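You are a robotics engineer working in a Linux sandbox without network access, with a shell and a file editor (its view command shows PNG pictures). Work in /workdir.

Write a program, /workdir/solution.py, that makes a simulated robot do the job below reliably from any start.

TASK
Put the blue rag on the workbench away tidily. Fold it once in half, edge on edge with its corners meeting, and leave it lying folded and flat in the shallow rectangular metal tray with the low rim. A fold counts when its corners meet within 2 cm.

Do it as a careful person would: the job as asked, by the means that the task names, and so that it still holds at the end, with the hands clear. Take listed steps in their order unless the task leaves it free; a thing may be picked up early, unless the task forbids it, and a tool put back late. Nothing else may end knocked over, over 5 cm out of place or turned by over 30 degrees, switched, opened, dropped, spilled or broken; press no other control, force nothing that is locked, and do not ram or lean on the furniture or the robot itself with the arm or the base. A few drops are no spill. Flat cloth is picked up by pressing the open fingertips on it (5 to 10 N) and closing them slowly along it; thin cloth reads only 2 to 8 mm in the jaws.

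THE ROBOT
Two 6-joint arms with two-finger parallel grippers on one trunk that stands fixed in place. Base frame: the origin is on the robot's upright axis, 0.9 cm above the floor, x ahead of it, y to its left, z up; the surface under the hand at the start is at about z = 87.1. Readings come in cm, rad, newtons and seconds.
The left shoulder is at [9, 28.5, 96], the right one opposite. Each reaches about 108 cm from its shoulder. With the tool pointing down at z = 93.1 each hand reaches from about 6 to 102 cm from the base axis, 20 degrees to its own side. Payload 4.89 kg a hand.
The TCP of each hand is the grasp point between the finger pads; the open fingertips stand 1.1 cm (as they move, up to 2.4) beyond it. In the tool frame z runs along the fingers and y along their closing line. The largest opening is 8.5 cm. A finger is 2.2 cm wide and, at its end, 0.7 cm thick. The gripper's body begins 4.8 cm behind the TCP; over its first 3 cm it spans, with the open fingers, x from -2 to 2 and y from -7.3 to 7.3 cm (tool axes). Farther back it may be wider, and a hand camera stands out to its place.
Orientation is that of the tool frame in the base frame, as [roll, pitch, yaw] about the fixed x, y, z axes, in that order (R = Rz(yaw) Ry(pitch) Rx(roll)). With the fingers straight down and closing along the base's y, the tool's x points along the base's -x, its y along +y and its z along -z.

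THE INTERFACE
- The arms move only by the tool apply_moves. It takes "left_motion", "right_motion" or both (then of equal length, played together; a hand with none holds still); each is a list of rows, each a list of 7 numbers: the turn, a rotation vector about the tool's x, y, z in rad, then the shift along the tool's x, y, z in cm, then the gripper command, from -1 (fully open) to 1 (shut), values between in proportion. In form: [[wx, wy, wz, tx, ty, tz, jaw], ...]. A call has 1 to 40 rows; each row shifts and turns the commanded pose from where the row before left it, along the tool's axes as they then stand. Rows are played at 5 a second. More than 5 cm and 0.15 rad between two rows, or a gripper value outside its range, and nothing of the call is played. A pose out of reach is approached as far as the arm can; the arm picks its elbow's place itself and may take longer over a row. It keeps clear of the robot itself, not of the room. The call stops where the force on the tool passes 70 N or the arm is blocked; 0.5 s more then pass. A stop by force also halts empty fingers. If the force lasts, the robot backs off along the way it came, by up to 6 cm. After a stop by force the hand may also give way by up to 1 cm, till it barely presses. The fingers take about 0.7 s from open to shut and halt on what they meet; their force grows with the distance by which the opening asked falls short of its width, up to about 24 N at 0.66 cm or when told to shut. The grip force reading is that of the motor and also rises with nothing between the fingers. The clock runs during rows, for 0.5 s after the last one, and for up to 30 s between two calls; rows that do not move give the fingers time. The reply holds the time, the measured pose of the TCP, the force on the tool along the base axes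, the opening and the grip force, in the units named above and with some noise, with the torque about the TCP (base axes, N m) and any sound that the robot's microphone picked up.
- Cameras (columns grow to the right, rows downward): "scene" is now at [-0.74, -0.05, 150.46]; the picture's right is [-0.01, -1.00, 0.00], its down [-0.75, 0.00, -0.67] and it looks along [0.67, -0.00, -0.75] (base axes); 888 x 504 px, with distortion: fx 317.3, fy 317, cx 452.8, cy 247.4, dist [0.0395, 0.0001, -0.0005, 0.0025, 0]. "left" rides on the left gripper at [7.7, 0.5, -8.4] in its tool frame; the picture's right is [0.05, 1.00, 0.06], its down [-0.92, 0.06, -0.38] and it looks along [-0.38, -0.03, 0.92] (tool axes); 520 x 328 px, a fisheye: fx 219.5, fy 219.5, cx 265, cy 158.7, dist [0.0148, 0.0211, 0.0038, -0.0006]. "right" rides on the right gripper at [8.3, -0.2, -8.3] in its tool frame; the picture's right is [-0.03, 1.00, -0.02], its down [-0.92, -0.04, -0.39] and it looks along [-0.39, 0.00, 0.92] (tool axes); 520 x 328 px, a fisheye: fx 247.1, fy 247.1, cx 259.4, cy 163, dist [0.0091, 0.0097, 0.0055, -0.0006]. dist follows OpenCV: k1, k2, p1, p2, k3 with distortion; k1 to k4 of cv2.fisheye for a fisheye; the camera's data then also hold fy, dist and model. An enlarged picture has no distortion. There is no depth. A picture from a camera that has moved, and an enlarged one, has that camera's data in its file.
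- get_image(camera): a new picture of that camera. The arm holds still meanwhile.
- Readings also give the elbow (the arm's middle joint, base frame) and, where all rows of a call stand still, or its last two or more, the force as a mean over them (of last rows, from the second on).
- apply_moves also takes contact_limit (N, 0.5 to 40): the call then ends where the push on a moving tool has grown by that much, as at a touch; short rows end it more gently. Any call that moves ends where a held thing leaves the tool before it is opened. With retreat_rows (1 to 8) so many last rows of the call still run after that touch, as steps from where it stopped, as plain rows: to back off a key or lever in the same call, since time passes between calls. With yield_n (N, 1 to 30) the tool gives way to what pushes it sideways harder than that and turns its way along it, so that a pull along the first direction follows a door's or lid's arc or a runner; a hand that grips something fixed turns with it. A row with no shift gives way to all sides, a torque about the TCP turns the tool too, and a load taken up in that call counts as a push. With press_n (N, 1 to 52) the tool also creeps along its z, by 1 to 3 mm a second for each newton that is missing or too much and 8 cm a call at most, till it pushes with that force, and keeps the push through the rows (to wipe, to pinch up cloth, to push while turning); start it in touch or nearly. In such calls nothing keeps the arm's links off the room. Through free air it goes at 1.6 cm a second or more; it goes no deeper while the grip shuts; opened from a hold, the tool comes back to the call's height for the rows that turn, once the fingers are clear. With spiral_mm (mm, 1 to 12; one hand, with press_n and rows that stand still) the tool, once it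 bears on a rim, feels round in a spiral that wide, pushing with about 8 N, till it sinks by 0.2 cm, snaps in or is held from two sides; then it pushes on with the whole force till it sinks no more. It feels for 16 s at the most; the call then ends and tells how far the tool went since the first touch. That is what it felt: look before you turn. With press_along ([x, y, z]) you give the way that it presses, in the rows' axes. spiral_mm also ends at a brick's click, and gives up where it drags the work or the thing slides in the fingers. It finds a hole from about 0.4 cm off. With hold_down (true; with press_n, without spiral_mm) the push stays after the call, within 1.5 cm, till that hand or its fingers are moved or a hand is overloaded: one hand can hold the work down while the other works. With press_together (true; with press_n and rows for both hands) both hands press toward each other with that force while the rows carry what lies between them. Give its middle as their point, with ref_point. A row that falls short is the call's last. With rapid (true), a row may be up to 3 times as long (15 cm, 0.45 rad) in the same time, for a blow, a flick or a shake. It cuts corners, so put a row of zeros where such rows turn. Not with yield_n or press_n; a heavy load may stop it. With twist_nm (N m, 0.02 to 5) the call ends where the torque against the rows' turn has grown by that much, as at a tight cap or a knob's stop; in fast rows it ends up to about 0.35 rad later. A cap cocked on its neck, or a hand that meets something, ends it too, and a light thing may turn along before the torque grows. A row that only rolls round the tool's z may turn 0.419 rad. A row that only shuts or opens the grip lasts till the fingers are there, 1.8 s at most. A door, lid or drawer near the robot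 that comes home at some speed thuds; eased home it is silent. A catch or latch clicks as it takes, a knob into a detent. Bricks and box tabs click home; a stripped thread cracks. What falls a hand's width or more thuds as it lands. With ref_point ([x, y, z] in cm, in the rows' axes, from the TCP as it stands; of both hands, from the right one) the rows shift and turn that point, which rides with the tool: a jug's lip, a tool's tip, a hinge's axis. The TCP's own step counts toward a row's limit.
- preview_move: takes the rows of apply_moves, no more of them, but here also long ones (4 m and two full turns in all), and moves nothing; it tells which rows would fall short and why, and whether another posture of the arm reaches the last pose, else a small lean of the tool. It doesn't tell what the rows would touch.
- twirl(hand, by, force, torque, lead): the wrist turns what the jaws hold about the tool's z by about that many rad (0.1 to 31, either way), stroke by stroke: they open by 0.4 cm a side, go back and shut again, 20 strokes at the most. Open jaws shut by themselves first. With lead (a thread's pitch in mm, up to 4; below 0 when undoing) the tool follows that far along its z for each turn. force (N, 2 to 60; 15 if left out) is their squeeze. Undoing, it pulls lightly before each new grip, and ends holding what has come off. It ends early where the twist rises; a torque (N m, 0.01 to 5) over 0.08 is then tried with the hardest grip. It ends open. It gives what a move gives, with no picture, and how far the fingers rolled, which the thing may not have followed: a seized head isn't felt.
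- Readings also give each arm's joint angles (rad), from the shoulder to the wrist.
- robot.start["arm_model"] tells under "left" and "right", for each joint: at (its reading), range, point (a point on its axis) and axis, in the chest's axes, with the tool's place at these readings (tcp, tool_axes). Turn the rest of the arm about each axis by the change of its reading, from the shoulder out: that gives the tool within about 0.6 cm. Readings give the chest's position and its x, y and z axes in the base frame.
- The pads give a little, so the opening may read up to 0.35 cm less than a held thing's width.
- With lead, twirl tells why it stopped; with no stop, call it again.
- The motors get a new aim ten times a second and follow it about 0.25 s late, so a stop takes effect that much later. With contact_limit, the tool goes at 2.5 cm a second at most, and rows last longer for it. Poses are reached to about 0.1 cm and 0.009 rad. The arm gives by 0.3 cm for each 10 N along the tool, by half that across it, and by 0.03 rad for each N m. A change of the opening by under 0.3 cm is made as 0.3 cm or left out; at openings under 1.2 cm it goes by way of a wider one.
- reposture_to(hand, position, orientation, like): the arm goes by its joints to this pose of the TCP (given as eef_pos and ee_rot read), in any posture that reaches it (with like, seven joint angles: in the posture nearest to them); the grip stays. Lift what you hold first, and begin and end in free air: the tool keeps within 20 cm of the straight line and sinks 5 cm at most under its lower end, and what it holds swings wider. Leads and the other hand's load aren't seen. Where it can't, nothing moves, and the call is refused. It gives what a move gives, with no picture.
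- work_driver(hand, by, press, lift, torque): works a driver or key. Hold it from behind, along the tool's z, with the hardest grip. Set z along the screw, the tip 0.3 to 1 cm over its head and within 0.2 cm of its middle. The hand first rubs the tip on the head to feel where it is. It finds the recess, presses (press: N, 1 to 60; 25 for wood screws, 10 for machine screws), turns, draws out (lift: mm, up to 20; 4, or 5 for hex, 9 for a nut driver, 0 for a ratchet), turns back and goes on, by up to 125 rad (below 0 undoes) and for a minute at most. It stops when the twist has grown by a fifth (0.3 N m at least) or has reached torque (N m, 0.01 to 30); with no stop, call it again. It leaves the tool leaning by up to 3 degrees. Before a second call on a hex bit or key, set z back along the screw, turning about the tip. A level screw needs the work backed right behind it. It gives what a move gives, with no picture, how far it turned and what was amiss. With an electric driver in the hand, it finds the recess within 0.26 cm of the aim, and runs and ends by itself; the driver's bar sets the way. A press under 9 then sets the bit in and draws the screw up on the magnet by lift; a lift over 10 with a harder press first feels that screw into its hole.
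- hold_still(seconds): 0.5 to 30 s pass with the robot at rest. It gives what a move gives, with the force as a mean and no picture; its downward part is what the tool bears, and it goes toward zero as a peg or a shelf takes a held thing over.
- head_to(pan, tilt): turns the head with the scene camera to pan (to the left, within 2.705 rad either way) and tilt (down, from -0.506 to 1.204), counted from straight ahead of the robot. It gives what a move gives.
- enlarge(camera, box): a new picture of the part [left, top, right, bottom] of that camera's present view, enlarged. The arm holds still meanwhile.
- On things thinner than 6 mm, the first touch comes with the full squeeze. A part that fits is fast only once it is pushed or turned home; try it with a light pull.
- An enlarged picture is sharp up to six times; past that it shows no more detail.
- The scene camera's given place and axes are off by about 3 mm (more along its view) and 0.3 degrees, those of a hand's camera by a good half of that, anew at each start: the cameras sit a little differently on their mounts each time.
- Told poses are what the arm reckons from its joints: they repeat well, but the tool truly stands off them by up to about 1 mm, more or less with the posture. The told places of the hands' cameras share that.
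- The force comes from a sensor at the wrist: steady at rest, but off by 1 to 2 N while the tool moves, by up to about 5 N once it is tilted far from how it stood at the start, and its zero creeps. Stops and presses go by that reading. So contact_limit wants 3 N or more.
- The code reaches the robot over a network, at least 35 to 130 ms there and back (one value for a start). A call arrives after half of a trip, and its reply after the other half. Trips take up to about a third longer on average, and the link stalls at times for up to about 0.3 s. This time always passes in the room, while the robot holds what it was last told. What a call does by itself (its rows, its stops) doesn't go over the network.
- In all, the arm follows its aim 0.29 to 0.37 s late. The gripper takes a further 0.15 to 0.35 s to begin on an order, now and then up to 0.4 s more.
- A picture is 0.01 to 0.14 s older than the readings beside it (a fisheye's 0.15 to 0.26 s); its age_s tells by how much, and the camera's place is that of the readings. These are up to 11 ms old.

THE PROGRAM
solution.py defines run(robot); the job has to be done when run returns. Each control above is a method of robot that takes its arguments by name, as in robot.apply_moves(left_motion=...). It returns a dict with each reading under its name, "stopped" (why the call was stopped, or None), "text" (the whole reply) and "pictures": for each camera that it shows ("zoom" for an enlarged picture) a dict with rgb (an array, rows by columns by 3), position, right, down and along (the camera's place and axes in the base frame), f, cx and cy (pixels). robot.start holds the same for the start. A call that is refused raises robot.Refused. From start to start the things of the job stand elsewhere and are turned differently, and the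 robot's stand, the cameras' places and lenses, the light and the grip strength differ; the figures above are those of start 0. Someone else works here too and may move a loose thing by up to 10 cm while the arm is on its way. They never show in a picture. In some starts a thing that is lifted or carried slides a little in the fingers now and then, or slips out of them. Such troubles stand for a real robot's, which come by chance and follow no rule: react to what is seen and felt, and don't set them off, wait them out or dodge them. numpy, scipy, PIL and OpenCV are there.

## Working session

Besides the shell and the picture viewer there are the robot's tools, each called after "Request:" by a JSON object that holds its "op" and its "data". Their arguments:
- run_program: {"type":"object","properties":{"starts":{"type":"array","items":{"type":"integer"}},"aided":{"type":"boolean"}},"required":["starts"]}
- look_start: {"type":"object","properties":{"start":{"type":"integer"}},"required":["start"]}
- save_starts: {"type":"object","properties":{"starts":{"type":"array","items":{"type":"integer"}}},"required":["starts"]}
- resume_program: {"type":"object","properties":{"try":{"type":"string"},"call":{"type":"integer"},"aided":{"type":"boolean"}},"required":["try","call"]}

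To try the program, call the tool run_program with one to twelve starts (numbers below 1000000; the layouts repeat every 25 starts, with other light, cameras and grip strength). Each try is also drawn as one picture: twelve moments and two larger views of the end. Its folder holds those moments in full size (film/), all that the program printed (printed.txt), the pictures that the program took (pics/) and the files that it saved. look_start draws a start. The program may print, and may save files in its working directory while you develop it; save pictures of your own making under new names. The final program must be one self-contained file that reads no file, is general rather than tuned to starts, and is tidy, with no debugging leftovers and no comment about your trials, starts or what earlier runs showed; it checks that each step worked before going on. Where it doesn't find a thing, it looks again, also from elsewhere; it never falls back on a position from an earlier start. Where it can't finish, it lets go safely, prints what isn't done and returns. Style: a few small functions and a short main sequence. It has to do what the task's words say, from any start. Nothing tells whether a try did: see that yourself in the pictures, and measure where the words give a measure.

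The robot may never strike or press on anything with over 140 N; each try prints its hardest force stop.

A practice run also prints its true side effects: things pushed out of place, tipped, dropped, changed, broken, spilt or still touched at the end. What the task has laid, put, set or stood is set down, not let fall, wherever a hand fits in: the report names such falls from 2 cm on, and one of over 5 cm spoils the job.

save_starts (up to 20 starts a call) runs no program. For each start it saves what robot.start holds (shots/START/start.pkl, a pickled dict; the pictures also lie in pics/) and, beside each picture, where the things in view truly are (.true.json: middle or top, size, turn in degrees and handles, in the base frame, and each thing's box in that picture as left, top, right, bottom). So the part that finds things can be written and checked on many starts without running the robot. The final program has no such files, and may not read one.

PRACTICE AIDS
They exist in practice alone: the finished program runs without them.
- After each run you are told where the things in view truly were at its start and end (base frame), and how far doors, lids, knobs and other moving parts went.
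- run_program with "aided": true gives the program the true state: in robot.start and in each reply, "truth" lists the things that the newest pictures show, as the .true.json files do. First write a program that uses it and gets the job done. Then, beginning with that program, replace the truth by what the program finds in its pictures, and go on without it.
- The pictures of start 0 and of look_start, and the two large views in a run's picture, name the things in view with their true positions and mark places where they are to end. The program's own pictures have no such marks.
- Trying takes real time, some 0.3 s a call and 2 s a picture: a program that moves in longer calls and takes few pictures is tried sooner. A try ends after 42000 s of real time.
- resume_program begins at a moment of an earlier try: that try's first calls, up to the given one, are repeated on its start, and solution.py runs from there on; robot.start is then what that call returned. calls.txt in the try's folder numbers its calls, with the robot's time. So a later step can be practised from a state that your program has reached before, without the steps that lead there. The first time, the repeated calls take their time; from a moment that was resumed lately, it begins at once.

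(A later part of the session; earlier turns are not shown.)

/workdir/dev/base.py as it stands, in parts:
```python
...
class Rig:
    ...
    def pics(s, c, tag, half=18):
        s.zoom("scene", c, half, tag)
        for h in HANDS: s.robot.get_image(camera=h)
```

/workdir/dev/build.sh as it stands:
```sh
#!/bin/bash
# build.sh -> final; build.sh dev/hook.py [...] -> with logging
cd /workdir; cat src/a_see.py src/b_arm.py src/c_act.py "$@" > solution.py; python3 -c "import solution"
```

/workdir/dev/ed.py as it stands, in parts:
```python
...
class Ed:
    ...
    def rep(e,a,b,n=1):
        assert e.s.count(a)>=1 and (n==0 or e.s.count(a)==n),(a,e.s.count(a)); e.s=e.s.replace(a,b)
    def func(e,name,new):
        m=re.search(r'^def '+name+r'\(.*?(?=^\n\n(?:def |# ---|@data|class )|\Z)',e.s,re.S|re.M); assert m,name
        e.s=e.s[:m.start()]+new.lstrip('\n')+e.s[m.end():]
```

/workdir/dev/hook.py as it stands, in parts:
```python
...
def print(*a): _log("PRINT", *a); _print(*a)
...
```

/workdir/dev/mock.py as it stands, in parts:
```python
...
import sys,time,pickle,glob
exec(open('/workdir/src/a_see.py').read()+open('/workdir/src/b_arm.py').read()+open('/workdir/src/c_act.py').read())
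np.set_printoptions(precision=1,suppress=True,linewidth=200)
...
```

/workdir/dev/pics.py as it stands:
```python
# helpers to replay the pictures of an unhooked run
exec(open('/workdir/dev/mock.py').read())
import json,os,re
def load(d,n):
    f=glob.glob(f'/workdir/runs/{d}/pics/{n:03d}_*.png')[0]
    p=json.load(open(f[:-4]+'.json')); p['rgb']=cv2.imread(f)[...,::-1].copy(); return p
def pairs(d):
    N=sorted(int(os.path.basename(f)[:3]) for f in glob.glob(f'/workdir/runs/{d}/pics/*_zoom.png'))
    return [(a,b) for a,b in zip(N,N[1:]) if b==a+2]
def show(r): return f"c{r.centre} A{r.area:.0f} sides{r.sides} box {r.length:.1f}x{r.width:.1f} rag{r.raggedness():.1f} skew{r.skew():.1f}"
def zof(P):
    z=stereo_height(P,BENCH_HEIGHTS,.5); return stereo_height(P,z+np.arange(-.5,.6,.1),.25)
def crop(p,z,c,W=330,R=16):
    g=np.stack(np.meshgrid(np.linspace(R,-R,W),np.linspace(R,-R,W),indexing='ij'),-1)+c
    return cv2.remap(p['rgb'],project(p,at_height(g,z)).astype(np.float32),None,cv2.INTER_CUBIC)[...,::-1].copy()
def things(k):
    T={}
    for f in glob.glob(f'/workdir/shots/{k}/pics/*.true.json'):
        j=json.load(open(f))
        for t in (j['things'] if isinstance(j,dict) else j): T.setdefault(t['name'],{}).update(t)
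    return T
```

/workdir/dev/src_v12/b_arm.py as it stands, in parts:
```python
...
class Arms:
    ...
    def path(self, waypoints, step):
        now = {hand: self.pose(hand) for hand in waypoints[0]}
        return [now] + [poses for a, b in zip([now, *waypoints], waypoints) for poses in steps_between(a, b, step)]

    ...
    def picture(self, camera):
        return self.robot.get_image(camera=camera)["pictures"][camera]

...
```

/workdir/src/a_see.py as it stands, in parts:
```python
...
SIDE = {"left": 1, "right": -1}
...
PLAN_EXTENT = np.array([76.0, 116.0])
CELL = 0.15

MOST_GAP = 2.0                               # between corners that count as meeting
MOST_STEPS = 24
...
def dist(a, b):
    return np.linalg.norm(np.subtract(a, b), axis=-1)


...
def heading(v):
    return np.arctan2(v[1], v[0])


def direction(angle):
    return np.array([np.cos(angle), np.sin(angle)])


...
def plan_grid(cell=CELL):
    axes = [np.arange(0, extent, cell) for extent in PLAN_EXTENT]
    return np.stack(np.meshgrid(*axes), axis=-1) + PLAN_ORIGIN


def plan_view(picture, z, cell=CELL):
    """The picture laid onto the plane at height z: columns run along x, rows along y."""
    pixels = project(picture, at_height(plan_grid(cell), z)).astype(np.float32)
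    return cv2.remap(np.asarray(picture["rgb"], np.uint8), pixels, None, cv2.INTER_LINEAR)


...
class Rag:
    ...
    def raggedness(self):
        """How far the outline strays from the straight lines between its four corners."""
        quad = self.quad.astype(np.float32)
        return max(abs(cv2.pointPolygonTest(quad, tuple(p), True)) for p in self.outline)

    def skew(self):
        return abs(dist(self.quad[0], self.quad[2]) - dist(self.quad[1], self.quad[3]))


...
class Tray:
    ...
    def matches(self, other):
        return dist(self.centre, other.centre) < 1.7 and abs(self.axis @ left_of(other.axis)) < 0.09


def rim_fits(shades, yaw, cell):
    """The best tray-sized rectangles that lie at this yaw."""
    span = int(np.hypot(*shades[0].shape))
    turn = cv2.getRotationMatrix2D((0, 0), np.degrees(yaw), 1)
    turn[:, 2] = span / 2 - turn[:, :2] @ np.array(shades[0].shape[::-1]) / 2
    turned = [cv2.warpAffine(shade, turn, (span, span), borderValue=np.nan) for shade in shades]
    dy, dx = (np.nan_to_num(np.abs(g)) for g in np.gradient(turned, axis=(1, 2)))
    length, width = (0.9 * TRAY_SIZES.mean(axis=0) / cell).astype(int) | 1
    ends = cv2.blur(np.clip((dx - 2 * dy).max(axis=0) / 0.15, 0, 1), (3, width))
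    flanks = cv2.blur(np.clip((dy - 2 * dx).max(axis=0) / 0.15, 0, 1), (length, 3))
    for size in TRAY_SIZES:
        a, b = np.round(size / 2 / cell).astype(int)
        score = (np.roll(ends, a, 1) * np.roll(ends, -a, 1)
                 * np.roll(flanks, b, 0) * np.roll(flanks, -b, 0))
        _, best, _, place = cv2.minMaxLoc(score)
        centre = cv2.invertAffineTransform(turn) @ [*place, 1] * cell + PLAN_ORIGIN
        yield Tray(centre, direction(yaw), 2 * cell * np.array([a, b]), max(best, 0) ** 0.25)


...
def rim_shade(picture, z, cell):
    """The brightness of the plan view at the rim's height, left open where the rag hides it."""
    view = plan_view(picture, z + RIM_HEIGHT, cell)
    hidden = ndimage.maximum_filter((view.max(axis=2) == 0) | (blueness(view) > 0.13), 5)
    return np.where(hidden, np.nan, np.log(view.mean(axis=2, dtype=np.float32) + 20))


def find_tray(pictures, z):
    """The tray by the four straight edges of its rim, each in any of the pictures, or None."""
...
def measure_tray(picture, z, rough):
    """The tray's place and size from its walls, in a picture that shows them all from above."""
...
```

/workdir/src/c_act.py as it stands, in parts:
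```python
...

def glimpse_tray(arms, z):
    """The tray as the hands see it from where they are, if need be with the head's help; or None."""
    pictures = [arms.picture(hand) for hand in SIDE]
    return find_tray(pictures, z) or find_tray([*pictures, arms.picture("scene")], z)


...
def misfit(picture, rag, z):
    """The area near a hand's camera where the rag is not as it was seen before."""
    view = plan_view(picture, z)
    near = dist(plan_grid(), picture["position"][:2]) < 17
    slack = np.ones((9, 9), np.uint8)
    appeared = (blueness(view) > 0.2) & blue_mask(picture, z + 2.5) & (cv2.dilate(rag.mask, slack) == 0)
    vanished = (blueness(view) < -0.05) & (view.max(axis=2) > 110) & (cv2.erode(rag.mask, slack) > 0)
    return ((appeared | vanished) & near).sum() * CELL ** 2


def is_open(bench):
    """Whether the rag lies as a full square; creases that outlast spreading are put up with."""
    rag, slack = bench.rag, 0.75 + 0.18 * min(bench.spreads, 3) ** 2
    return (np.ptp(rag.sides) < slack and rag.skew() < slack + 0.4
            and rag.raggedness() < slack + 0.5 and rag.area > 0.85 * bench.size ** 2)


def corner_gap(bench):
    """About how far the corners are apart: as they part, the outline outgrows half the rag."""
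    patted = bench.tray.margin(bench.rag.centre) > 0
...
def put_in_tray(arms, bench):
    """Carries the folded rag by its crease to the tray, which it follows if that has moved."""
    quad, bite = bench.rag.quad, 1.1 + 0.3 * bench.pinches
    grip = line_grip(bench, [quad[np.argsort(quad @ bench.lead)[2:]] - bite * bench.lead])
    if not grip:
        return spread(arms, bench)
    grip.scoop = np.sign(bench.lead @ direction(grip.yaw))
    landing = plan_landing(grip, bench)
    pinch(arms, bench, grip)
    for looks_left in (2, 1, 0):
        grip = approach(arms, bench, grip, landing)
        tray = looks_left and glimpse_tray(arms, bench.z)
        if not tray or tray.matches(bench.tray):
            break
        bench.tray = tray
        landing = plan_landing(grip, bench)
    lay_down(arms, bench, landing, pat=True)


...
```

View /workdir/dev/s.png

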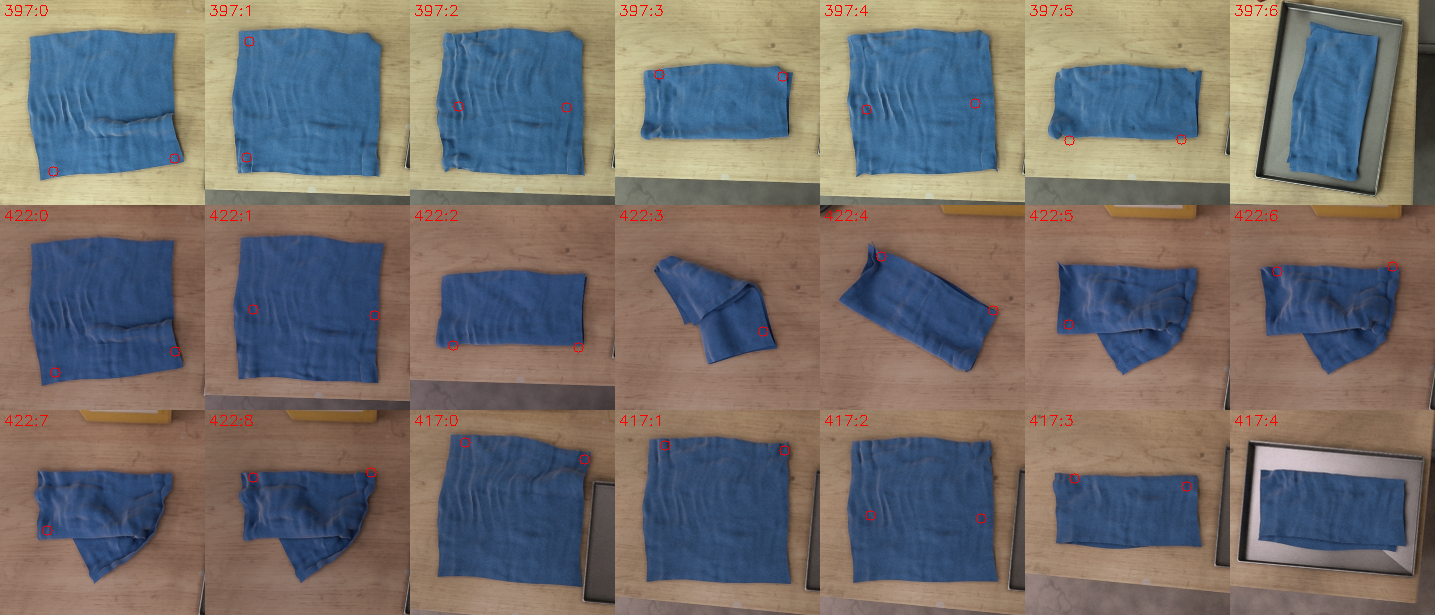

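```bash
cd /workdir && grep -v "^  [0-9]* t=\|^rag_pictures\|^misfit\|^look $\|TRUE" runs/033_start422/log.txt | sed -n 1,32p | cut -c1-190; echo; for s in 397 417; do grep "^look c\|^PINCH" runs/033_start$s/log.txt | head -6 | cut -c1-170; done
```

```text
find_tray None
find_tray [ 70.3 -29.6] -9 [29.5 20. ] 0.59
find_tray [ 70.5 -30.2] -9 [27.5 19. ] 0.75
look c[72.6 -0.7] A519 sides[20.5 23.4 22.9 23.2] box 24.6x23.4 rag1.2 skew0.0 ang[84 96 88 88] open False folded False margin -32.4 z 88.3 size 24.0
SPREAD
PINCH [62.9 -2.1] yaw 0.13 span 17.4 tilt 0.0
GRIP 0.16 0.16
find_tray [ 70.7 -30.2] -9 [27.5 19. ] 0.69
look c[69.2 -0.4] A540 sides[22.6 23.5 23.  23. ] box 24.5x23.9 rag1.0 skew0.3 ang[83 94 90 81] open True folded False margin -31.6 z 87.9 size 24.0
FOLD
plan_landing yaw 1.41 way -1 aside 3.0 cost 0.78
PINCH [69.  -0.8] yaw -0.03 span 19.0 tilt 0.0
GRIP 0.16 0.19
find_tray [ 70.3 -30.1] -10 [28.5 19.5] 0.70
look c[66.5 -0.9] A269 sides[11.3 23.2 11.5 23.6] box 24.4x12.3 rag0.8 skew0.8 ang[89 97 84 88] open False folded True margin -30.1 z 87.9 size 23.9
STAT L [-0.1 -0.6  0.6] R [-0.3 -0.3  0.5] h1.5
PUT_IN_TRAY
plan_landing yaw 1.40 way -1 aside 3.0 cost 0.76
PINCH [61.6 -0.8] yaw 0.01 span 19.6 tilt 0.0
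GRIP 0.16 0.16
find_tray [103.8  16.1] -52 [27.5 19. ] 0.45
PRINT Setback: there is no clear way into the tray
LET_GO
find_tray None
find_tray None
find_tray None
find_tray [ 70.3 -30.7] -8 [27.5 19. ] 0.73
find_tray [ 70.7 -30.2] -9 [27.5 19. ] 0.70
look c[72.7  3.4] A188 sides[10.8 16.8 17.9 11.3] box 21.9x13.4 rag2.3 skew9.2 ang[130  98 129  93  79] open False folded False margin -34.5 z 88.0 size 23.9
SPREAD
PINCH [67.3 -4.6] yaw 1.01 span 0.0 tilt 0.0
GRIP 0.29

look c[73.  -0.8] A550 sides[21.3 23.9 23.5 23.8] box 25.2x24.3 rag1.3 skew0.2 ang[87 99 86 89] open False folded False margin -32.6 z 87.2 size 24.4
PINCH [62.9 -2.3] yaw 0.13 span 18.0 tilt 0.0
look c[69.1 -1.7] A544 sides[21.3 23.1 22.9 22.9] box 24.1x24.0 rag1.8 skew1.5 ang[126  98  92  86] open False folded False margin -30.6 z 87.9 size 24.4
PINCH [69.1  8.6] yaw 1.56 span 17.1 tilt 0.35
look c[69.1 -1.5] A532 sides[21.9 22.4 22.2 22.7] box 24.0x23.8 rag1.4 skew1.2 ang[121  93  89  89] open True folded False margin -30.8 z 87.9 size 24.4
PINCH [68.9 -1.7] yaw -0.01 span 18.3 tilt 0.0
look c[74.7  0.5] A525 sides[21.7 22.8 22.9 23.3] box 24.2x23.7 rag1.2 skew0.5 ang[80 96 86 83] open False folded False margin -25.4 z 88.3 size 23.5
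PINCH [84.6 -0.9] yaw -0.13 span 17.0 tilt 0.35
look c[72.9  3.3] A534 sides[22.8 22.5 23.1 23.5] box 24.1x23.7 rag1.0 skew0.3 ang[81 96 84 82] open False folded False margin -28.2 z 88.2 size 23.5
PINCH [83.3  2.9] yaw -0.03 span 16.7 tilt 0.35
look c[72.8  3. ] A531 sides[22.6 22.5 22.6 23.3] box 24.2x23.7 rag1.0 skew0.6 ang[83 82 93 89] open True folded False margin -28.1 z 88.2 size 23.5
PINCH [72.7  2.7] yaw 0.01 span 18.8 tilt 0.0
```

```bash
cd /workdir && python3 - <<'E'
import glob,re,numpy as np
ok=[];bad=[];none=0;first=[];close=[]
for f in sorted(glob.glob('runs/0[23][0-9]_*/log.txt')):
    if int(f[5:8]) in (23,) or int(f[5:8])<22: continue
    L=[l for l in open(f) if l.startswith(('find_tray','GRIP','PUT_IN','look c','PRINT','FOLD','SPREAD'))]
    def p(l):
        m=re.findall(r'-?\d+\.?\d*',l[9:]); return m and np.array(m,float)
    cur=None; state=''
    fl=next((i for i,l in enumerate(L) if l.startswith('look c')),None)
    if fl is None: continue
    T=p(L[fl-1])
    first.append([('N' if not len(p(l)) else '%.2f'%p(l)[-1] if np.hypot(*(p(l)[:2]-T[:2]))<4 else 'BAD%s'%p(l)) for l in L[:fl-1]])
    for i,l in enumerate(L):
        if l.startswith('look c'): close.append(p(L[i-1])[-1])
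        if l.startswith('find_tray') and L[i-1].startswith('GRIP') and L[i-2].startswith('PUT_IN'):
            v=p(l)
            if not len(v): none+=1; print(f[5:-8],'None ->',L[i+1][9:-1])
            elif np.hypot(*(v[:2]-T[:2]))<2: ok.append(v[-1])
            else: bad.append((f[5:-8],v,T[:3]))
print(len(ok),np.percentile(ok,[0,5,25,50,100]),none); [print(b) for b in bad]
print('close',len(close),np.percentile(close,[0,1,5,50,100]))
from collections import Counter
print(Counter(len(x) for x in first),[x for x in first if any('BAD' in y for y in x)])
E
python3 - <<'E'
exec(open('/workdir/dev/pics.py').read())
d='033_start422'; F={int(os.path.basename(f)[:3]):os.path.basename(f)[4:-4] for f in glob.glob(f'/workdir/runs/{d}/pics/*.png')}
PP=pairs(d); print(PP[:6])
for n in sorted(F):
    if 70<n<100 and F[n]=='left' and F.get(n+1)=='right':
        P=[load(d,n),load(d,n+1)]; t=find_tray(P,87.9); print(n,t and (t.centre,t.score))
        if t and t.centre[0]>100: cv2.imwrite('dev/s.png',np.hstack([np.rot90(plan_view(p,89.4,.2))[:,::-1,::-1] for p in P]))
E
```

```text
68 [0.45   0.4835 0.5475 0.6    0.81  ] 0
('029_start301', array([ 70.4 , -33.9 , -10.  ,  29.5 ,  20.  ,   0.47]), array([ 70.8, -36.3, -10. ]))
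('033_start422', array([103.8 ,  16.1 , -52.  ,  27.5 ,  19.  ,   0.45]), array([ 70.5, -30.2,  -9. ]))
close 600 [0.48 0.51 0.57 0.72 0.84]
Counter({1: 61, 2: 8, 3: 5}) []
[(7, 9), (19, 21), (45, 47), (71, 73), (108, 110), (113, 115)]
78 None
83 (array([104. ,  16.2]), 0.4415130377499759)
```

View /workdir/dev/s.png

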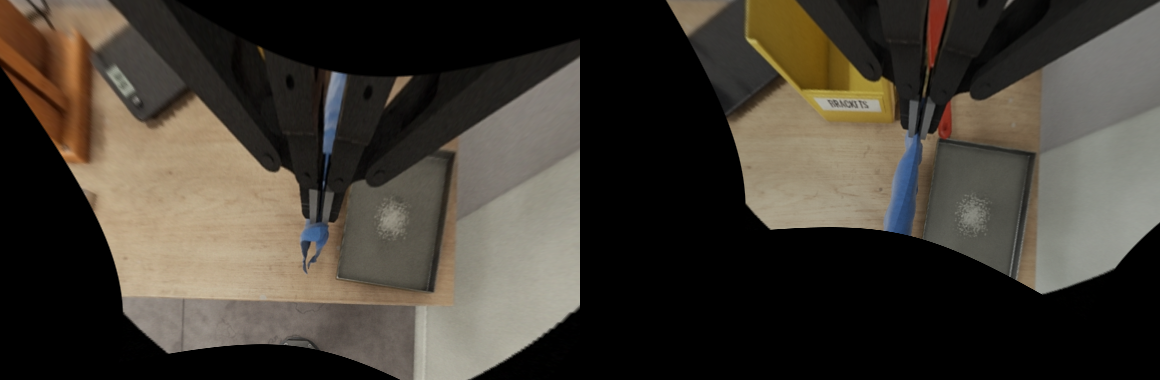

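```bash
cd /workdir && grep -A9 "^PINCH \[69.1  8.6\]" runs/033_start397/log.txt | cut -c1-190; python3 - <<'E'
import sys; sys.path.insert(0,'dev')
from ed import Ed
with Ed('src/a_see.py') as e:
    e.rep('''def rim_fits(shades, yaw, cell):
    """The best tray-sized rectangles that lie at this yaw."""''','''def rim_fits(shades, odds, yaw, cell):
    """The best tray-sized rectangles that lie at this yaw, weighted by the odds of their places."""''')
    e.rep('''    dy, dx = (np.nan_to_num''','''    odds = cv2.warpAffine(odds, turn, (span, span))
    dy, dx = (np.nan_to_num''')
    e.rep('''        score = (np.roll(ends, a, 1) * np.roll(ends, -a, 1)
                 * np.roll(flanks, b, 0) * np.roll(flanks, -b, 0))
''','''        score = odds * np.roll(ends, a, 1) * np.roll(ends, -a, 1) * np.roll(flanks, b, 0) * np.roll(flanks, -b, 0)
''')
    e.func('find_tray','''
def find_tray(pictures, z, known=None):
    """The tray by the four straight edges of its rim, each in any of the pictures, or None.

    It is sought within reach or, if it is known, no farther off than it may have been pushed.
    """
    cell = 0.25
    shades = [rim_shade(picture, z, cell) for picture in pictures]
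    if known:
        odds = np.interp(dist(plan_grid(cell), known.centre), [1, 2, 12, 14], [1, 0.6, 0.6, 0])
    else:
        odds = np.where(dist(plan_grid(cell), 0) < REACH, 1.0, 0.0)

    def best(yaws):
        return max((t for yaw in yaws for t in rim_fits(shades, odds, yaw, cell)), key=lambda t: t.score)
    tray = best(np.radians(np.arange(-90, 90, 3)))
    tray = best(heading(tray.axis) + np.radians(np.arange(-2, 2.1, 0.5)))
    return tray if tray.score > 0.33 else None
''')
    e.rep('''CELL = 0.15
''','''CELL = 0.15
REACH = 96.0                                 # of both hands together, from the base axis
''')
with Ed('src/c_act.py') as e:
    e.func('glimpse_tray','''
def glimpse_tray(arms, bench):
    """The tray as the hands see it from where they are, if need be with the head's help; or None."""
    pictures = [arms.picture(hand) for hand in SIDE]
    return (find_tray(pictures, bench.z, bench.tray)
            or find_tray([*pictures, arms.picture("scene")], bench.z, bench.tray))
''')
    e.rep("glimpse_tray(arms, bench.z)","glimpse_tray(arms, bench)")
    e.func('is_open','''
def is_open(bench):
    """Whether the rag lies as a full square; creases that outlast spreading are put up with."""
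    rag, slack = bench.rag, 0.75 + 0.8 * min(bench.spreads, 2)
    rucked = bench.spreads < 2 and abs(rag.sides[0] - rag.sides[2]) > 0.65
    dog_eared = bench.spreads < 4 and np.sum(rag.angles[rag.corners] < 1.9) < 4
    return (not rucked and not dog_eared and rag.area > 0.85 * bench.size ** 2
            and max(np.ptp(rag.sides), rag.skew() - 0.4, rag.raggedness() - 0.5) < slack)
''')
E
cat > dev/t20.py <<'E'
# replays the mid-carry glimpses, with the known place true and displaced
exec(open('/workdir/dev/pics.py').read())
from multiprocessing import Pool
def one(d):
    d=os.path.basename(d); F={int(os.path.basename(f)[:3]):os.path.basename(f)[4:-4] for f in glob.glob(f'/workdir/runs/{d}/pics/*.png')}
    PP=pairs(d); z=zof([load(d,n) for n in PP[0]])-.4; paired={n for p in PP for n in p}; rng=np.random.default_rng(len(F))
    for n in sorted(F):
        if F[n]=='left' and F.get(n+1)=='right' and F.get(n+2)!='zoom':
            P=[load(d,n),load(d,n+1)]
            if n<25 or min(p['position'][2] for p in P)<z+18: continue
            m=max(k for k in F if k<n and F[k]=='zoom' and k not in paired); p=load(d,m); T=measure_tray(p,z,find_tray([p],z)); out=[]
            for r in (0,4,7,10):
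                t=find_tray(P,z,replace(T,centre=T.centre+r*direction(rng.uniform(0,6.3))))
                out.append('None' if not t else '%.1f/%.2f%s'%(dist(t.centre,T.centre),t.score,'' if t.matches(T) else '!'))
            return d+' '+' '.join(out)
with Pool(4) as pool: R=[r for r in pool.map(one,sorted(sum((glob.glob(f'runs/{a}*') for a in sys.argv[1:]),[]))) if r]
print(len(R),'errors',sorted(float(r.split()[1].split('/')[0]) for r in R if r.split()[1]!='None')[-8:]); print(*[r for r in R if '!' in r or 'None' in r or '422' in r or '301' in r],sep='\n')
E
nproc; time OMP_NUM_THREADS=1 OPENBLAS_NUM_THREADS=1 python3 dev/t20.py 026 027 029 032 033
```

```text
PINCH [69.1  8.6] yaw 1.56 span 17.1 tilt 0.35
  41 t=50.6 n=14  l[59.68, 8.02, 108.47] F[0.4 0.7 0.9] w2.2 g0.1 r[78.78, 7.5, 108.49] F[-0.7 -0.3  0.2] w2.16 g0.1
  42 t=52.2 n=5  l[59.5, 8.01, 93.04] F[0.3 0.1 1.5] w2.2 g0.0 r[78.8, 7.52, 93.08] F[-1.2 -0.1  0.7] w2.16 g0.1
  43 t=54.6 n=12 {'contact_limit': 4} l[59.58, 7.97, 90.47] F[0.4 0.8 2.3] w2.2 g0.1 r[78.85, 7.47, 90.51] F[-1.5 -0.9  1.5] w2.16 g0.3
  43 TRUE [[56.9, -13.3, 87.8], [78.1, -12.1, 87.8], [81.0, 10.1, 87.8], [57.4, 10.1, 88.0]] h0.9 1.0 MEET [21.2 23.6]
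misfit 0.0
misfit 0.0
  46 t=57.8 n=11 {'press_n': 8} l[60.63, 8.02, 90.45] F[-2.   0.8  7.8] w0.16 g65.1 r[77.77, 7.66, 90.46] F[0.9 0.  7.2] w0.0 g52.2
  46 TRUE [[57.1, -13.0, 87.8], [78.6, -11.6, 87.8], [79.9, 9.3, 88.4], [59.1, 9.7, 88.0]] h1.3 0.93 MEET [21.5 20.8]
PRINT Setback: the fingers caught no cloth
2multiprocessing.pool.RemoteTraceback: 
"""
Traceback (most recent call last):
  File "/workdir/dev/t20.py", line 11, in one
    m=max(k for k in F if k<n and F[k]=='zoom' and k not in paired); p=load(d,m); T=measure_tray(p,z,find_tray([p],z)); out=[]
                                                                                    ~~~~~~~~~~~~^^^^^^^^^^^^^^^^^^^^^^
  File "<string>", line 265, in measure_tray
AttributeError: 'NoneType' object has no attribute 'axis'
"""

The above exception was the direct cause of the following exception:

Traceback (most recent call last):
  File "/workdir/dev/t20.py", line 16, in <module>
    with Pool(4) as pool: R=[r for r in pool.map(one,sorted(sum((glob.glob(f'runs/{a}*') for a in sys.argv[1:]),[]))) if r]
                                        ~~~~~~~~^^^^^^^^^^^^^^^^^^^^^^^^^^^^^^^^^^^^^^^^^^^^^^^^^^^^^^^^^^^^^^^^^^^^^
AttributeError: 'NoneType' object has no attribute 'axis'

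real	3m27.097s
user	4m58.294s
sys	1m39.081s
```

```bash
cd /workdir && head -5 dev/mock.py | cut -c1-200; python3 - <<'E'
import sys; sys.path.insert(0,'dev')
from ed import Ed
with Ed('src/a_see.py') as e:
    e.rep("cv2.warpAffine(odds, turn","cv2.warpAffine(np.float32(odds), turn")
    e.rep("odds = np.where(dist(plan_grid(cell), 0) < REACH, 1.0, 0.0)","odds = dist(plan_grid(cell), 0) < REACH")
with Ed('dev/t20.py') as e:
    e.rep("p=load(d,m); T=measure_tray(p,z,find_tray([p],z)); out=[]","p=load(d,m); T=find_tray([p],z); out=[]\n            if not T: return f'{d} None in close-up {m} before {n} z {z:.1f}'\n            T=measure_tray(p,z,T)")
    e.rep("Pool(4)","Pool(2)"); e.rep("(0,4,7,10)","(0,4,10)")
E
time OMP_NUM_THREADS=1 OPENBLAS_NUM_THREADS=1 python3 dev/t20.py 026 027 029 032 033
```

```text
# kinematic stand-in for dry runs of the motion code
import sys,time,pickle,glob
exec(open('/workdir/src/a_see.py').read()+open('/workdir/src/b_arm.py').read()+open('/workdir/src/c_act.py').read())
np.set_printoptions(precision=1,suppress=True,linewidth=200)
class Mock:
58 errors [0.8, 0.8, 0.8, 0.8, 0.9, 0.9, 0.9, 0.9]
029_start300 None in close-up 99 before 109 z 86.5
029_start301 0.1/0.55 0.1/0.49 0.1/0.49
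032_start412339 None in close-up 101 before 111 z 87.2
033_start422 0.8/0.45 0.8/0.40 0.8/0.40
real	2m27.794s
user	3m15.450s
sys	1m21.321s
```

```bash
cd /workdir && ls runs/032_start412339/pics/*.png | sed 's#.*/##' | awk -F_ '$1>=94 && $1<=104' | tr '\n' ' '; dev/build.sh && OMP_NUM_THREADS=1 OPENBLAS_NUM_THREADS=1 python3 dev/dry.py > /tmp/dry.txt 2>&1; grep -c " ok " /tmp/dry.txt; grep -v " ok " /tmp/dry.txt | tail -5 | cut -c1-200; awk '{printf "%s:%s ", $1,$5}' /tmp/dry.txt; dev/build.sh dev/hook.py
```

```text
094_zoom.png 095_right.png 097_left.png 098_zoom.png 100_right.png 101_zoom.png 25
0:1 1:1 2:0 3:1 4:0 5:0 6:1 7:0 8:1 9:1 10:0 11:1 12:0 13:0 14:0 15:1 16:0 17:0 18:1 19:0 20:1 21:0 22:0 23:0 24:0 
```

Request:
{"op": "run_program", "data": {"starts": [450,451,452,453,454,456,457,458,459,460,461,462], "aided": true}}

```text
start 450: the program ran to its end; ended at 166 s after 104 calls; force stops 0; side effects: none; picture: runs/034_start450/film.png
truly, at the start (base frame, cm): blue rag middle [72.2, 10.3, 87.1], its own corners [[61.4, -3.4, 87.1], [85.2, -0.8, 87.2], [82.7, 23.3, 87.1], [58.9, 20.6, 87.2]], 100% lying open; hatch lid pan top [75.8, -22.5, 87.2], turned -3.0 degrees; rough welded bracket middle [59.8, 48.4, 87.7], turned 4.0 degrees; hatch lid pan middle [75.8, -22.5, 87.9], turned -3.0 degrees; sander switch middle [77.8, 54.8, 91.3], turned to -0.0 degrees (shut 0.0, open 36.0); parts scale tare button middle [89.2, 21.2, 89.0], slid to -0.0 (shut 0.0, open 0.2); sanding disc middle [88.3, 56.2, 99.6], turned to 0.0 degrees (shut 0.0, open 360.0); parts scale middle [97.9, 26.6, 88.0], turned -91.0 degrees; rough welded bracket middle [66.5, 67.4, 87.7], turned 44.0 degrees; right workbench drawer middle [76.9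, 10.2, 73.2], slid to 0.0 (shut 0.0, open 38.5)
truly, at the end (base frame, cm): blue rag middle [75.4, -22.1, 87.7], its own corners [[88.0, -17.1, 87.6], [87.4, -16.9, 87.9], [64.1, -16.2, 87.5], [64.5, -16.0, 87.5]], 51% lying open; hatch lid pan top [75.8, -22.5, 87.2], turned -3.0 degrees; hatch lid pan middle [75.8, -22.5, 87.9], turned -3.0 degrees; hand brush middle [99.7, -14.1, 90.9], turned 7.0 degrees; parts bin middle [100.4, 1.1, 93.3], turned -90.0 degrees
truly, parts that move: sander switch turns from 0 (shut) to 36 (open) degrees: -0 at the start, -0 to -0 on the way, -0 at the end; parts scale tare button slides from 0 (shut) to 2 (open) mm: -0 at the start, -0 to -0 on the way, -0 at the end; sanding disc turns from 0 (shut) to 360 (open) degrees: 0 at the start, 0 to 0 on the way, 0 at the end; right workbench drawer slides from 0 (shut) to 385 (open) mm: 0 at the start, 0 to 0 on the way, 0 at the end
Setback: the fingers caught no cloth
The rag lies folded in the tray.

start 451: the program ran to its end; ended at 96 s after 66 calls; force stops 0; side effects: none; picture: runs/034_start451/film.png
truly, at the start (base frame, cm): blue rag middle [73.1, -4.5, 88.0], its own corners [[60.1, -16.3, 88.0], [83.9, -17.7, 88.0], [85.6, 6.4, 88.0], [61.7, 7.9, 88.1]], 100% lying open; hatch lid pan top [70.7, -35.1, 88.1], turned -10.0 degrees; hatch lid pan middle [70.7, -35.1, 88.7], turned -10.0 degrees; rough welded bracket middle [66.9, 36.2, 88.6], turned -19.0 degrees; rough welded bracket middle [77.5, 45.0, 88.6], turned 5.0 degrees
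truly, at the end (base frame, cm): blue rag middle [70.8, -34.8, 88.5], its own corners [[84.1, -31.1, 88.4], [83.8, -30.9, 88.6], [59.9, -27.2, 88.5], [60.2, -27.7, 88.4]], 52% lying open; hatch lid pan top [70.7, -35.1, 88.1], turned -10.0 degrees; hatch lid pan middle [70.7, -35.1, 88.7], turned -10.0 degrees; hand brush middle [96.2, -31.0, 91.8], turned -2.0 degrees
truly, parts that move: sander switch turns from 0 (shut) to 36 (open) degrees: -0 at the start, -0 to -0 on the way, -0 at the end; sanding disc turns from 0 (shut) to 360 (open) degrees: 0 at the start, 0 to 0 on the way, 0 at the end; parts scale tare button slides from 0 (shut) to 2 (open) mm: -0 at the start, -0 to -0 on the way, -0 at the end; right workbench drawer slides from 0 (shut) to 385 (open) mm: 0 at the start, 0 to 0 on the way, 0 at the end
The rag lies folded in the tray.

start 452: the program ran to its end; ended at 133 s after 86 calls; force stops 0; side effects: none; picture: runs/034_start452/film.png
truly, at the start (base frame, cm): blue rag middle [72.5, 2.1, 88.4], its own corners [[61.8, -9.9, 88.3], [85.6, -8.1, 88.3], [73.9, -0.9, 88.8], [61.1, 14.2, 88.3]], 80% lying open; hatch lid pan top [74.3, -24.0, 88.3], turned -11.0 degrees; rough welded bracket middle [71.9, 42.2, 88.8], turned -20.0 degrees; hatch lid pan middle [74.3, -24.0, 89.0], turned -11.0 degrees; rough welded bracket middle [63.0, 53.7, 88.8], turned -31.0 degrees; sander switch middle [80.1, 47.5, 92.4], turned to -0.0 degrees (shut 0.0, open 36.0); sanding disc middle [90.7, 48.6, 100.7], turned to 0.0 degrees (shut 0.0, open 360.0); parts scale tare button middle [93.2, 21.9, 90.1], slid to -0.0 (shut 0.0, open 0.2)
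truly, at the end (base frame, cm): blue rag middle [74.3, -24.1, 88.9], its own corners [[87.5, -21.1, 88.9], [87.2, -20.9, 89.1], [63.7, -16.4, 89.3], [64.7, -16.4, 89.3]], 52% lying open; hatch lid pan top [74.3, -24.0, 88.3], turned -11.0 degrees; hatch lid pan middle [74.3, -24.0, 89.0], turned -11.0 degrees; hand brush middle [99.4, -14.0, 92.1], turned 6.0 degrees
truly, parts that move: sander switch turns from 0 (shut) to 36 (open) degrees: -0 at the start, -0 to -0 on the way, -0 at the end; sanding disc turns from 0 (shut) to 360 (open) degrees: 0 at the start, 0 to 0 on the way, 0 at the end; parts scale tare button slides from 0 (shut) to 2 (open) mm: -0 at the start, -0 to -0 on the way, -0 at the end; right workbench drawer slides from 0 (shut) to 385 (open) mm: 0 at the start, 0 to 0 on the way, 0 at the end
The rag lies folded in the tray.

start 453: the program ran to its end; ended at 95 s after 65 calls; force stops 0; side effects: none; picture: runs/034_start453/film.png
truly, at the start (base frame, cm): blue rag middle [74.3, 13.7, 89.0], its own corners [[63.7, -0.2, 89.0], [87.4, 2.9, 89.1], [84.5, 26.9, 89.0], [60.8, 23.7, 89.1]], 100% lying open; hatch lid pan top [78.0, -17.4, 89.1], turned 3.0 degrees; rough welded bracket middle [67.9, 53.4, 89.6], turned -12.0 degrees; sander switch middle [79.0, 58.3, 93.2], turned to -0.0 degrees (shut 0.0, open 36.0); rough welded bracket middle [66.8, 67.5, 89.6], turned 13.0 degrees; sanding disc middle [89.4, 59.9, 101.5], turned to 0.0 degrees (shut 0.0, open 360.0); hatch lid pan middle [78.0, -17.4, 89.8], turned 3.0 degrees; parts scale tare button middle [96.8, 20.3, 90.9], slid to -0.0 (shut 0.0, open 0.2)
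truly, at the end (base frame, cm): blue rag middle [77.9, -17.2, 89.6], its own corners [[90.5, -11.0, 89.5], [89.8, -10.9, 89.6], [65.7, -12.3, 89.5], [66.4, -11.9, 89.4]], 52% lying open; hatch lid pan top [78.0, -17.4, 89.1], turned 3.0 degrees; hatch lid pan middle [78.0, -17.4, 89.8], turned 3.0 degrees; hand brush middle [102.0, -7.4, 92.8], turned 9.0 degrees
truly, parts that move: sander switch turns from 0 (shut) to 36 (open) degrees: -0 at the start, -0 to -0 on the way, -0 at the end; sanding disc turns from 0 (shut) to 360 (open) degrees: 0 at the start, 0 to 0 on the way, 0 at the end; parts scale tare button slides from 0 (shut) to 2 (open) mm: -0 at the start, -0 to -0 on the way, -0 at the end; right workbench drawer slides from 0 (shut) to 385 (open) mm: 0 at the start, 0 to 0 on the way, 0 at the end
The rag lies folded in the tray.

start 454: the program ran to its end; ended at 495 s after 259 calls; force stops 0; side effects: none; picture: runs/034_start454/film.png
truly, at the start (base frame, cm): blue rag middle [73.4, -2.1, 87.8], its own corners [[62.1, -14.3, 87.5], [80.1, -15.7, 87.5], [85.8, 7.6, 87.5], [62.2, 9.9, 87.6]], 92% lying open; hatch lid pan top [75.2, -28.2, 87.6], turned 7.0 degrees; hatch lid pan middle [75.2, -28.2, 88.3], turned 7.0 degrees; rough welded bracket middle [74.3, 38.4, 88.1], turned 31.0 degrees; rough welded bracket middle [66.3, 55.1, 88.1], turned -12.0 degrees; sander switch middle [83.9, 42.2, 91.7], turned to -0.0 degrees (shut 0.0, open 36.0)
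truly, at the end (base frame, cm): blue rag middle [74.6, -27.7, 88.3], its own corners [[62.1, -23.4, 88.2], [85.3, -20.9, 87.9], [85.1, -21.1, 88.8], [62.1, -23.7, 88.5]], 50% lying open; hatch lid pan top [75.2, -28.2, 87.6], turned 7.0 degrees; hatch lid pan middle [75.2, -28.2, 88.3], turned 7.0 degrees; hand brush middle [99.5, -20.5, 91.3], turned 2.0 degrees
truly, parts that move: sander switch turns from 0 (shut) to 36 (open) degrees: -0 at the start, -0 to -0 on the way, -0 at the end; sanding disc turns from 0 (shut) to 360 (open) degrees: 0 at the start, 0 to 0 on the way, 0 at the end; parts scale tare button slides from 0 (shut) to 2 (open) mm: -0 at the start, -0 to -0 on the way, -0 at the end; right workbench drawer slides from 0 (shut) to 385 (open) mm: 0 at the start, 0 to 0 on the way, 0 at the end
Setback: the fingers caught no cloth
The rag lies folded in the tray.

start 456: the program ran to its end; ended at 107 s after 70 calls; force stops 0; side effects: none; picture: runs/034_start456/film.png
truly, at the start (base frame, cm): blue rag middle [79.9, -0.1, 89.0], its own corners [[67.8, -12.8, 89.0], [91.7, -12.3, 89.1], [91.5, 11.8, 89.0], [67.6, 11.4, 89.1]], 100% lying open; hatch lid pan top [76.0, -33.2, 89.1], turned -74.0 degrees; rough welded bracket middle [75.8, 39.1, 89.6], turned 35.0 degrees; sander switch middle [89.6, 43.6, 93.2], turned to -0.0 degrees (shut 0.0, open 36.0); rough welded bracket middle [74.8, 56.7, 89.6], turned -11.0 degrees; hatch lid pan middle [76.0, -33.2, 89.8], turned -74.0 degrees; sanding disc middle [100.2, 44.1, 101.5], turned to 0.0 degrees (shut 0.0, open 360.0)
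truly, at the end (base frame, cm): blue rag middle [75.3, -33.3, 89.7], its own corners [[73.1, -47.1, 89.6], [73.0, -46.5, 89.5], [67.0, -23.1, 89.7], [66.4, -23.9, 89.8]], 53% lying open; hatch lid pan top [76.0, -33.2, 89.1], turned -74.0 degrees; hatch lid pan middle [76.0, -33.2, 89.8], turned -74.0 degrees; hand brush middle [104.9, -28.0, 92.8], turned 2.0 degrees
truly, parts that move: sander switch turns from 0 (shut) to 36 (open) degrees: -0 at the start, -0 to -0 on the way, -0 at the end; sanding disc turns from 0 (shut) to 360 (open) degrees: 0 at the start, 0 to 0 on the way, 0 at the end; parts scale tare button slides from 0 (shut) to 2 (open) mm: -0 at the start, -0 to -0 on the way, -0 at the end; right workbench drawer slides from 0 (shut) to 385 (open) mm: 0 at the start, 0 to 0 on the way, 0 at the end
The rag lies folded in the tray.

start 457: the program ran to its end; ended at 158 s after 105 calls; force stops 0; side effects: none; picture: runs/034_start457/film.png
truly, at the start (base frame, cm): blue rag middle [75.0, 11.3, 87.4], its own corners [[64.6, -1.9, 87.3], [88.3, 1.5, 87.3], [79.4, 11.0, 87.5], [62.5, 22.2, 87.4]], 86% lying open; hatch lid pan top [77.2, -22.4, 87.4], turned 3.0 degrees; rough welded bracket middle [66.4, 53.8, 87.8], turned 42.0 degrees; hatch lid pan middle [77.2, -22.4, 88.0], turned 3.0 degrees; sander switch middle [78.2, 56.6, 91.5], turned to -0.0 degrees (shut 0.0, open 36.0); rough welded bracket middle [61.5, 67.8, 87.8], turned -33.0 degrees
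truly, at the end (base frame, cm): blue rag middle [76.9, -22.1, 87.9], its own corners [[88.8, -15.7, 88.0], [88.5, -15.6, 88.2], [64.7, -17.4, 88.1], [65.5, -17.2, 87.9]], 52% lying open; hatch lid pan top [77.2, -22.4, 87.4], turned 3.0 degrees; hatch lid pan middle [77.2, -22.4, 88.0], turned 3.0 degrees; hand brush middle [103.4, -11.9, 91.1], turned 10.0 degrees
truly, parts that move: sander switch turns from 0 (shut) to 36 (open) degrees: -0 at the start, -0 to -0 on the way, -0 at the end; parts scale tare button slides from 0 (shut) to 2 (open) mm: -0 at the start, -0 to -0 on the way, -0 at the end; sanding disc turns from 0 (shut) to 360 (open) degrees: 0 at the start, 0 to 0 on the way, 0 at the end; right workbench drawer slides from 0 (shut) to 385 (open) mm: 0 at the start, 0 to 0 on the way, 0 at the end
Setback: stopped in row 3 (left hand): the held thing left the tool; the commanded pose is now the measured one
The rag lies folded in the tray.

start 458: the program ran to its end; ended at 109 s after 65 calls; force stops 0; side effects: none; picture: runs/034_start458/film.png
truly, at the start (base frame, cm): blue rag middle [78.8, 13.6, 88.1], its own corners [[68.2, -0.4, 88.1], [91.9, 2.7, 88.1], [89.0, 26.7, 88.1], [65.3, 23.7, 88.2]], 100% lying open; hatch lid pan top [83.1, -13.7, 88.2], turned 10.0 degrees; rough welded bracket middle [70.8, 51.0, 88.7], turned 75.0 degrees; rough welded bracket middle [70.4, 67.2, 88.7], turned 46.0 degrees; sander switch middle [83.6, 58.1, 92.3], turned to -0.0 degrees (shut 0.0, open 36.0); hatch lid pan middle [83.1, -13.7, 88.8], turned 10.0 degrees; sanding disc middle [94.1, 59.7, 100.5], turned to 0.0 degrees (shut 0.0, open 360.0)
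truly, at the end (base frame, cm): blue rag middle [83.2, -13.7, 88.6], its own corners [[94.9, -5.8, 88.5], [94.2, -6.4, 88.7], [70.4, -10.4, 88.6], [71.1, -9.9, 88.5]], 51% lying open; hatch lid pan top [83.1, -13.7, 88.2], turned 10.0 degrees; hatch lid pan middle [83.1, -13.7, 88.8], turned 10.0 degrees; hand brush middle [106.1, -3.5, 91.9], turned 8.0 degrees
truly, parts that move: sander switch turns from 0 (shut) to 36 (open) degrees: -0 at the start, -0 to -0 on the way, -0 at the end; sanding disc turns from 0 (shut) to 360 (open) degrees: 0 at the start, 0 to 0 on the way, 0 at the end; parts scale tare button slides from 0 (shut) to 2 (open) mm: -0 at the start, -0 to -0 on the way, -0 at the end; right workbench drawer slides from 0 (shut) to 385 (open) mm: 0 at the start, 0 to 0 on the way, 0 at the end
The rag lies folded in the tray.

start 459: the program ran to its end; ended at 119 s after 65 calls; force stops 0; side effects: none; picture: runs/034_start459/film.png
truly, at the start (base frame, cm): blue rag middle [78.0, 1.3, 87.8], its own corners [[65.9, -11.3, 87.8], [89.8, -11.0, 87.8], [89.6, 13.2, 87.8], [65.7, 12.8, 87.8]], 100% lying open; hatch lid pan top [73.4, -28.9, 87.9], turned -79.0 degrees; hatch lid pan middle [73.4, -28.9, 88.5], turned -79.0 degrees; rough welded bracket middle [70.4, 36.5, 88.3], turned 64.0 degrees
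truly, at the end (base frame, cm): blue rag middle [73.2, -29.1, 88.3], its own corners [[70.0, -42.8, 88.3], [69.8, -42.0, 88.2], [65.8, -18.2, 88.4], [65.1, -19.2, 88.5]], 53% lying open; hatch lid pan top [73.4, -28.9, 87.9], turned -79.0 degrees; hatch lid pan middle [73.4, -28.9, 88.5], turned -79.0 degrees; hand brush middle [103.0, -24.7, 91.6], turned 2.0 degrees
truly, parts that move: sanding disc turns from 0 (shut) to 360 (open) degrees: 0 at the start, 0 to 0 on the way, 0 at the end; sander switch turns from 0 (shut) to 36 (open) degrees: -0 at the start, -0 to -0 on the way, -0 at the end; parts scale tare button slides from 0 (shut) to 2 (open) mm: -0 at the start, -0 to -0 on the way, -0 at the end; right workbench drawer slides from 0 (shut) to 385 (open) mm: 0 at the start, 0 to 0 on the way, 0 at the end
The rag lies folded in the tray.

start 460: the program ran to its end; ended at 141 s after 91 calls; force stops 0; side effects: none; picture: runs/034_start460/film.png
truly, at the start (base frame, cm): blue rag middle [79.9, 8.3, 87.8], its own corners [[71.1, -7.0, 87.5], [93.9, 0.4, 87.5], [86.4, 23.1, 87.5], [67.3, 16.8, 87.6]], 93% lying open; hatch lid pan top [84.1, -25.2, 87.6], turned 7.0 degrees; rough welded bracket middle [67.1, 45.3, 88.1], turned 48.0 degrees; rough welded bracket middle [74.6, 56.7, 88.1], turned -14.0 degrees; sander switch middle [85.2, 50.5, 91.7], turned to -0.0 degrees (shut 0.0, open 36.0); hatch lid pan middle [84.1, -25.2, 88.2], turned 7.0 degrees; parts scale tare button middle [95.6, 21.3, 89.4], slid to -0.0 (shut 0.0, open 0.2)
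truly, at the end (base frame, cm): blue rag middle [84.0, -24.9, 88.2], its own corners [[95.6, -17.8, 88.4], [95.3, -17.9, 88.6], [71.5, -20.5, 88.2], [72.4, -21.0, 87.9]], 52% lying open; hatch lid pan top [84.1, -25.2, 87.6], turned 7.0 degrees; hatch lid pan middle [84.1, -25.2, 88.2], turned 7.0 degrees; hand brush middle [108.1, -17.1, 91.3], turned 8.0 degrees
truly, parts that move: sander switch turns from 0 (shut) to 36 (open) degrees: -0 at the start, -0 to -0 on the way, -0 at the end; parts scale tare button slides from 0 (shut) to 2 (open) mm: -0 at the start, -0 to -0 on the way, -0 at the end; sanding disc turns from 0 (shut) to 360 (open) degrees: 0 at the start, 0 to 0 on the way, 0 at the end; right workbench drawer slides from 0 (shut) to 385 (open) mm: 0 at the start, 0 to 0 on the way, 0 at the end
The rag lies folded in the tray.

start 461: the program ran to its end; ended at 100 s after 70 calls; force stops 0; side effects: none; picture: runs/034_start461/film.png
truly, at the start (base frame, cm): blue rag middle [77.1, -0.1, 88.1], its own corners [[64.6, -12.4, 88.1], [88.5, -12.8, 88.1], [89.1, 11.4, 88.1], [65.2, 11.8, 88.1]], 100% lying open; hatch lid pan top [74.4, -27.6, 88.2], turned 6.0 degrees; hatch lid pan middle [74.4, -27.6, 88.8], turned 6.0 degrees; rough welded bracket middle [71.5, 41.5, 88.6], turned -2.0 degrees; right workbench drawer middle [81.7, -0.9, 74.1], slid to 0.0 (shut 0.0, open 38.5); hand brush middle [101.7, -19.8, 91.9], turned 0.0 degrees
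truly, at the end (base frame, cm): blue rag middle [73.7, -27.9, 88.6], its own corners [[86.2, -21.1, 88.5], [85.0, -21.2, 88.7], [61.0, -23.7, 88.5], [62.2, -23.1, 88.5]], 52% lying open; hatch lid pan top [74.4, -27.6, 88.2], turned 6.0 degrees; hatch lid pan middle [74.4, -27.6, 88.8], turned 6.0 degrees; hand brush middle [101.7, -19.8, 91.9], turned 0.0 degrees
truly, parts that move: right workbench drawer slides from 0 (shut) to 385 (open) mm: 0 at the start, 0 to 0 on the way, 0 at the end; sanding disc turns from 0 (shut) to 360 (open) degrees: 0 at the start, 0 to 0 on the way, 0 at the end; sander switch turns from 0 (shut) to 36 (open) degrees: -0 at the start, -0 to -0 on the way, -0 at the end; parts scale tare button slides from 0 (shut) to 2 (open) mm: -0 at the start, -0 to -0 on the way, -0 at the end
The rag lies folded in the tray.

start 462: the program ran to its end; ended at 569 s after 316 calls; force stops 0; side effects: none; picture: runs/034_start462/film.png
truly, at the start (base frame, cm): blue rag middle [78.7, 1.1, 87.6], its own corners [[66.2, -11.0, 87.5], [90.2, -11.3, 87.5], [90.2, 12.8, 87.5], [71.7, 6.4, 88.1]], 98% lying open; hatch lid pan top [68.2, -28.3, 87.5], turned -23.0 degrees; rough welded bracket middle [77.3, 45.8, 88.0], turned 22.0 degrees; hatch lid pan middle [68.2, -28.3, 88.2], turned -23.0 degrees; sander switch middle [90.1, 44.6, 91.6], turned to -0.0 degrees (shut 0.0, open 36.0); rough welded bracket middle [76.2, 57.5, 88.0], turned 62.0 degrees; sanding disc middle [100.6, 44.7, 99.9], turned to 0.0 degrees (shut 0.0, open 360.0)
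truly, at the end (base frame, cm): blue rag middle [67.9, -28.7, 88.1], its own corners [[81.7, -29.6, 87.9], [80.2, -28.6, 88.2], [59.5, -19.6, 89.0], [60.6, -18.8, 87.9]], 50% lying open; hatch lid pan top [68.2, -28.3, 87.5], turned -23.0 degrees; hatch lid pan middle [68.2, -28.3, 88.2], turned -23.0 degrees
truly, parts that move: sander switch turns from 0 (shut) to 36 (open) degrees: -0 at the start, -0 to -0 on the way, -0 at the end; sanding disc turns from 0 (shut) to 360 (open) degrees: 0 at the start, 0 to 0 on the way, 0 at the end; parts scale tare button slides from 0 (shut) to 2 (open) mm: -0 at the start, -0 to -0 on the way, -0 at the end; right workbench drawer slides from 0 (shut) to 385 (open) mm: 0 at the start, 0 to 0 on the way, 0 at the end
Setback: stopped in row 24 (right hand): the held thing left the tool; the commanded pose is now the measured one
The rag lies folded in the tray.
```

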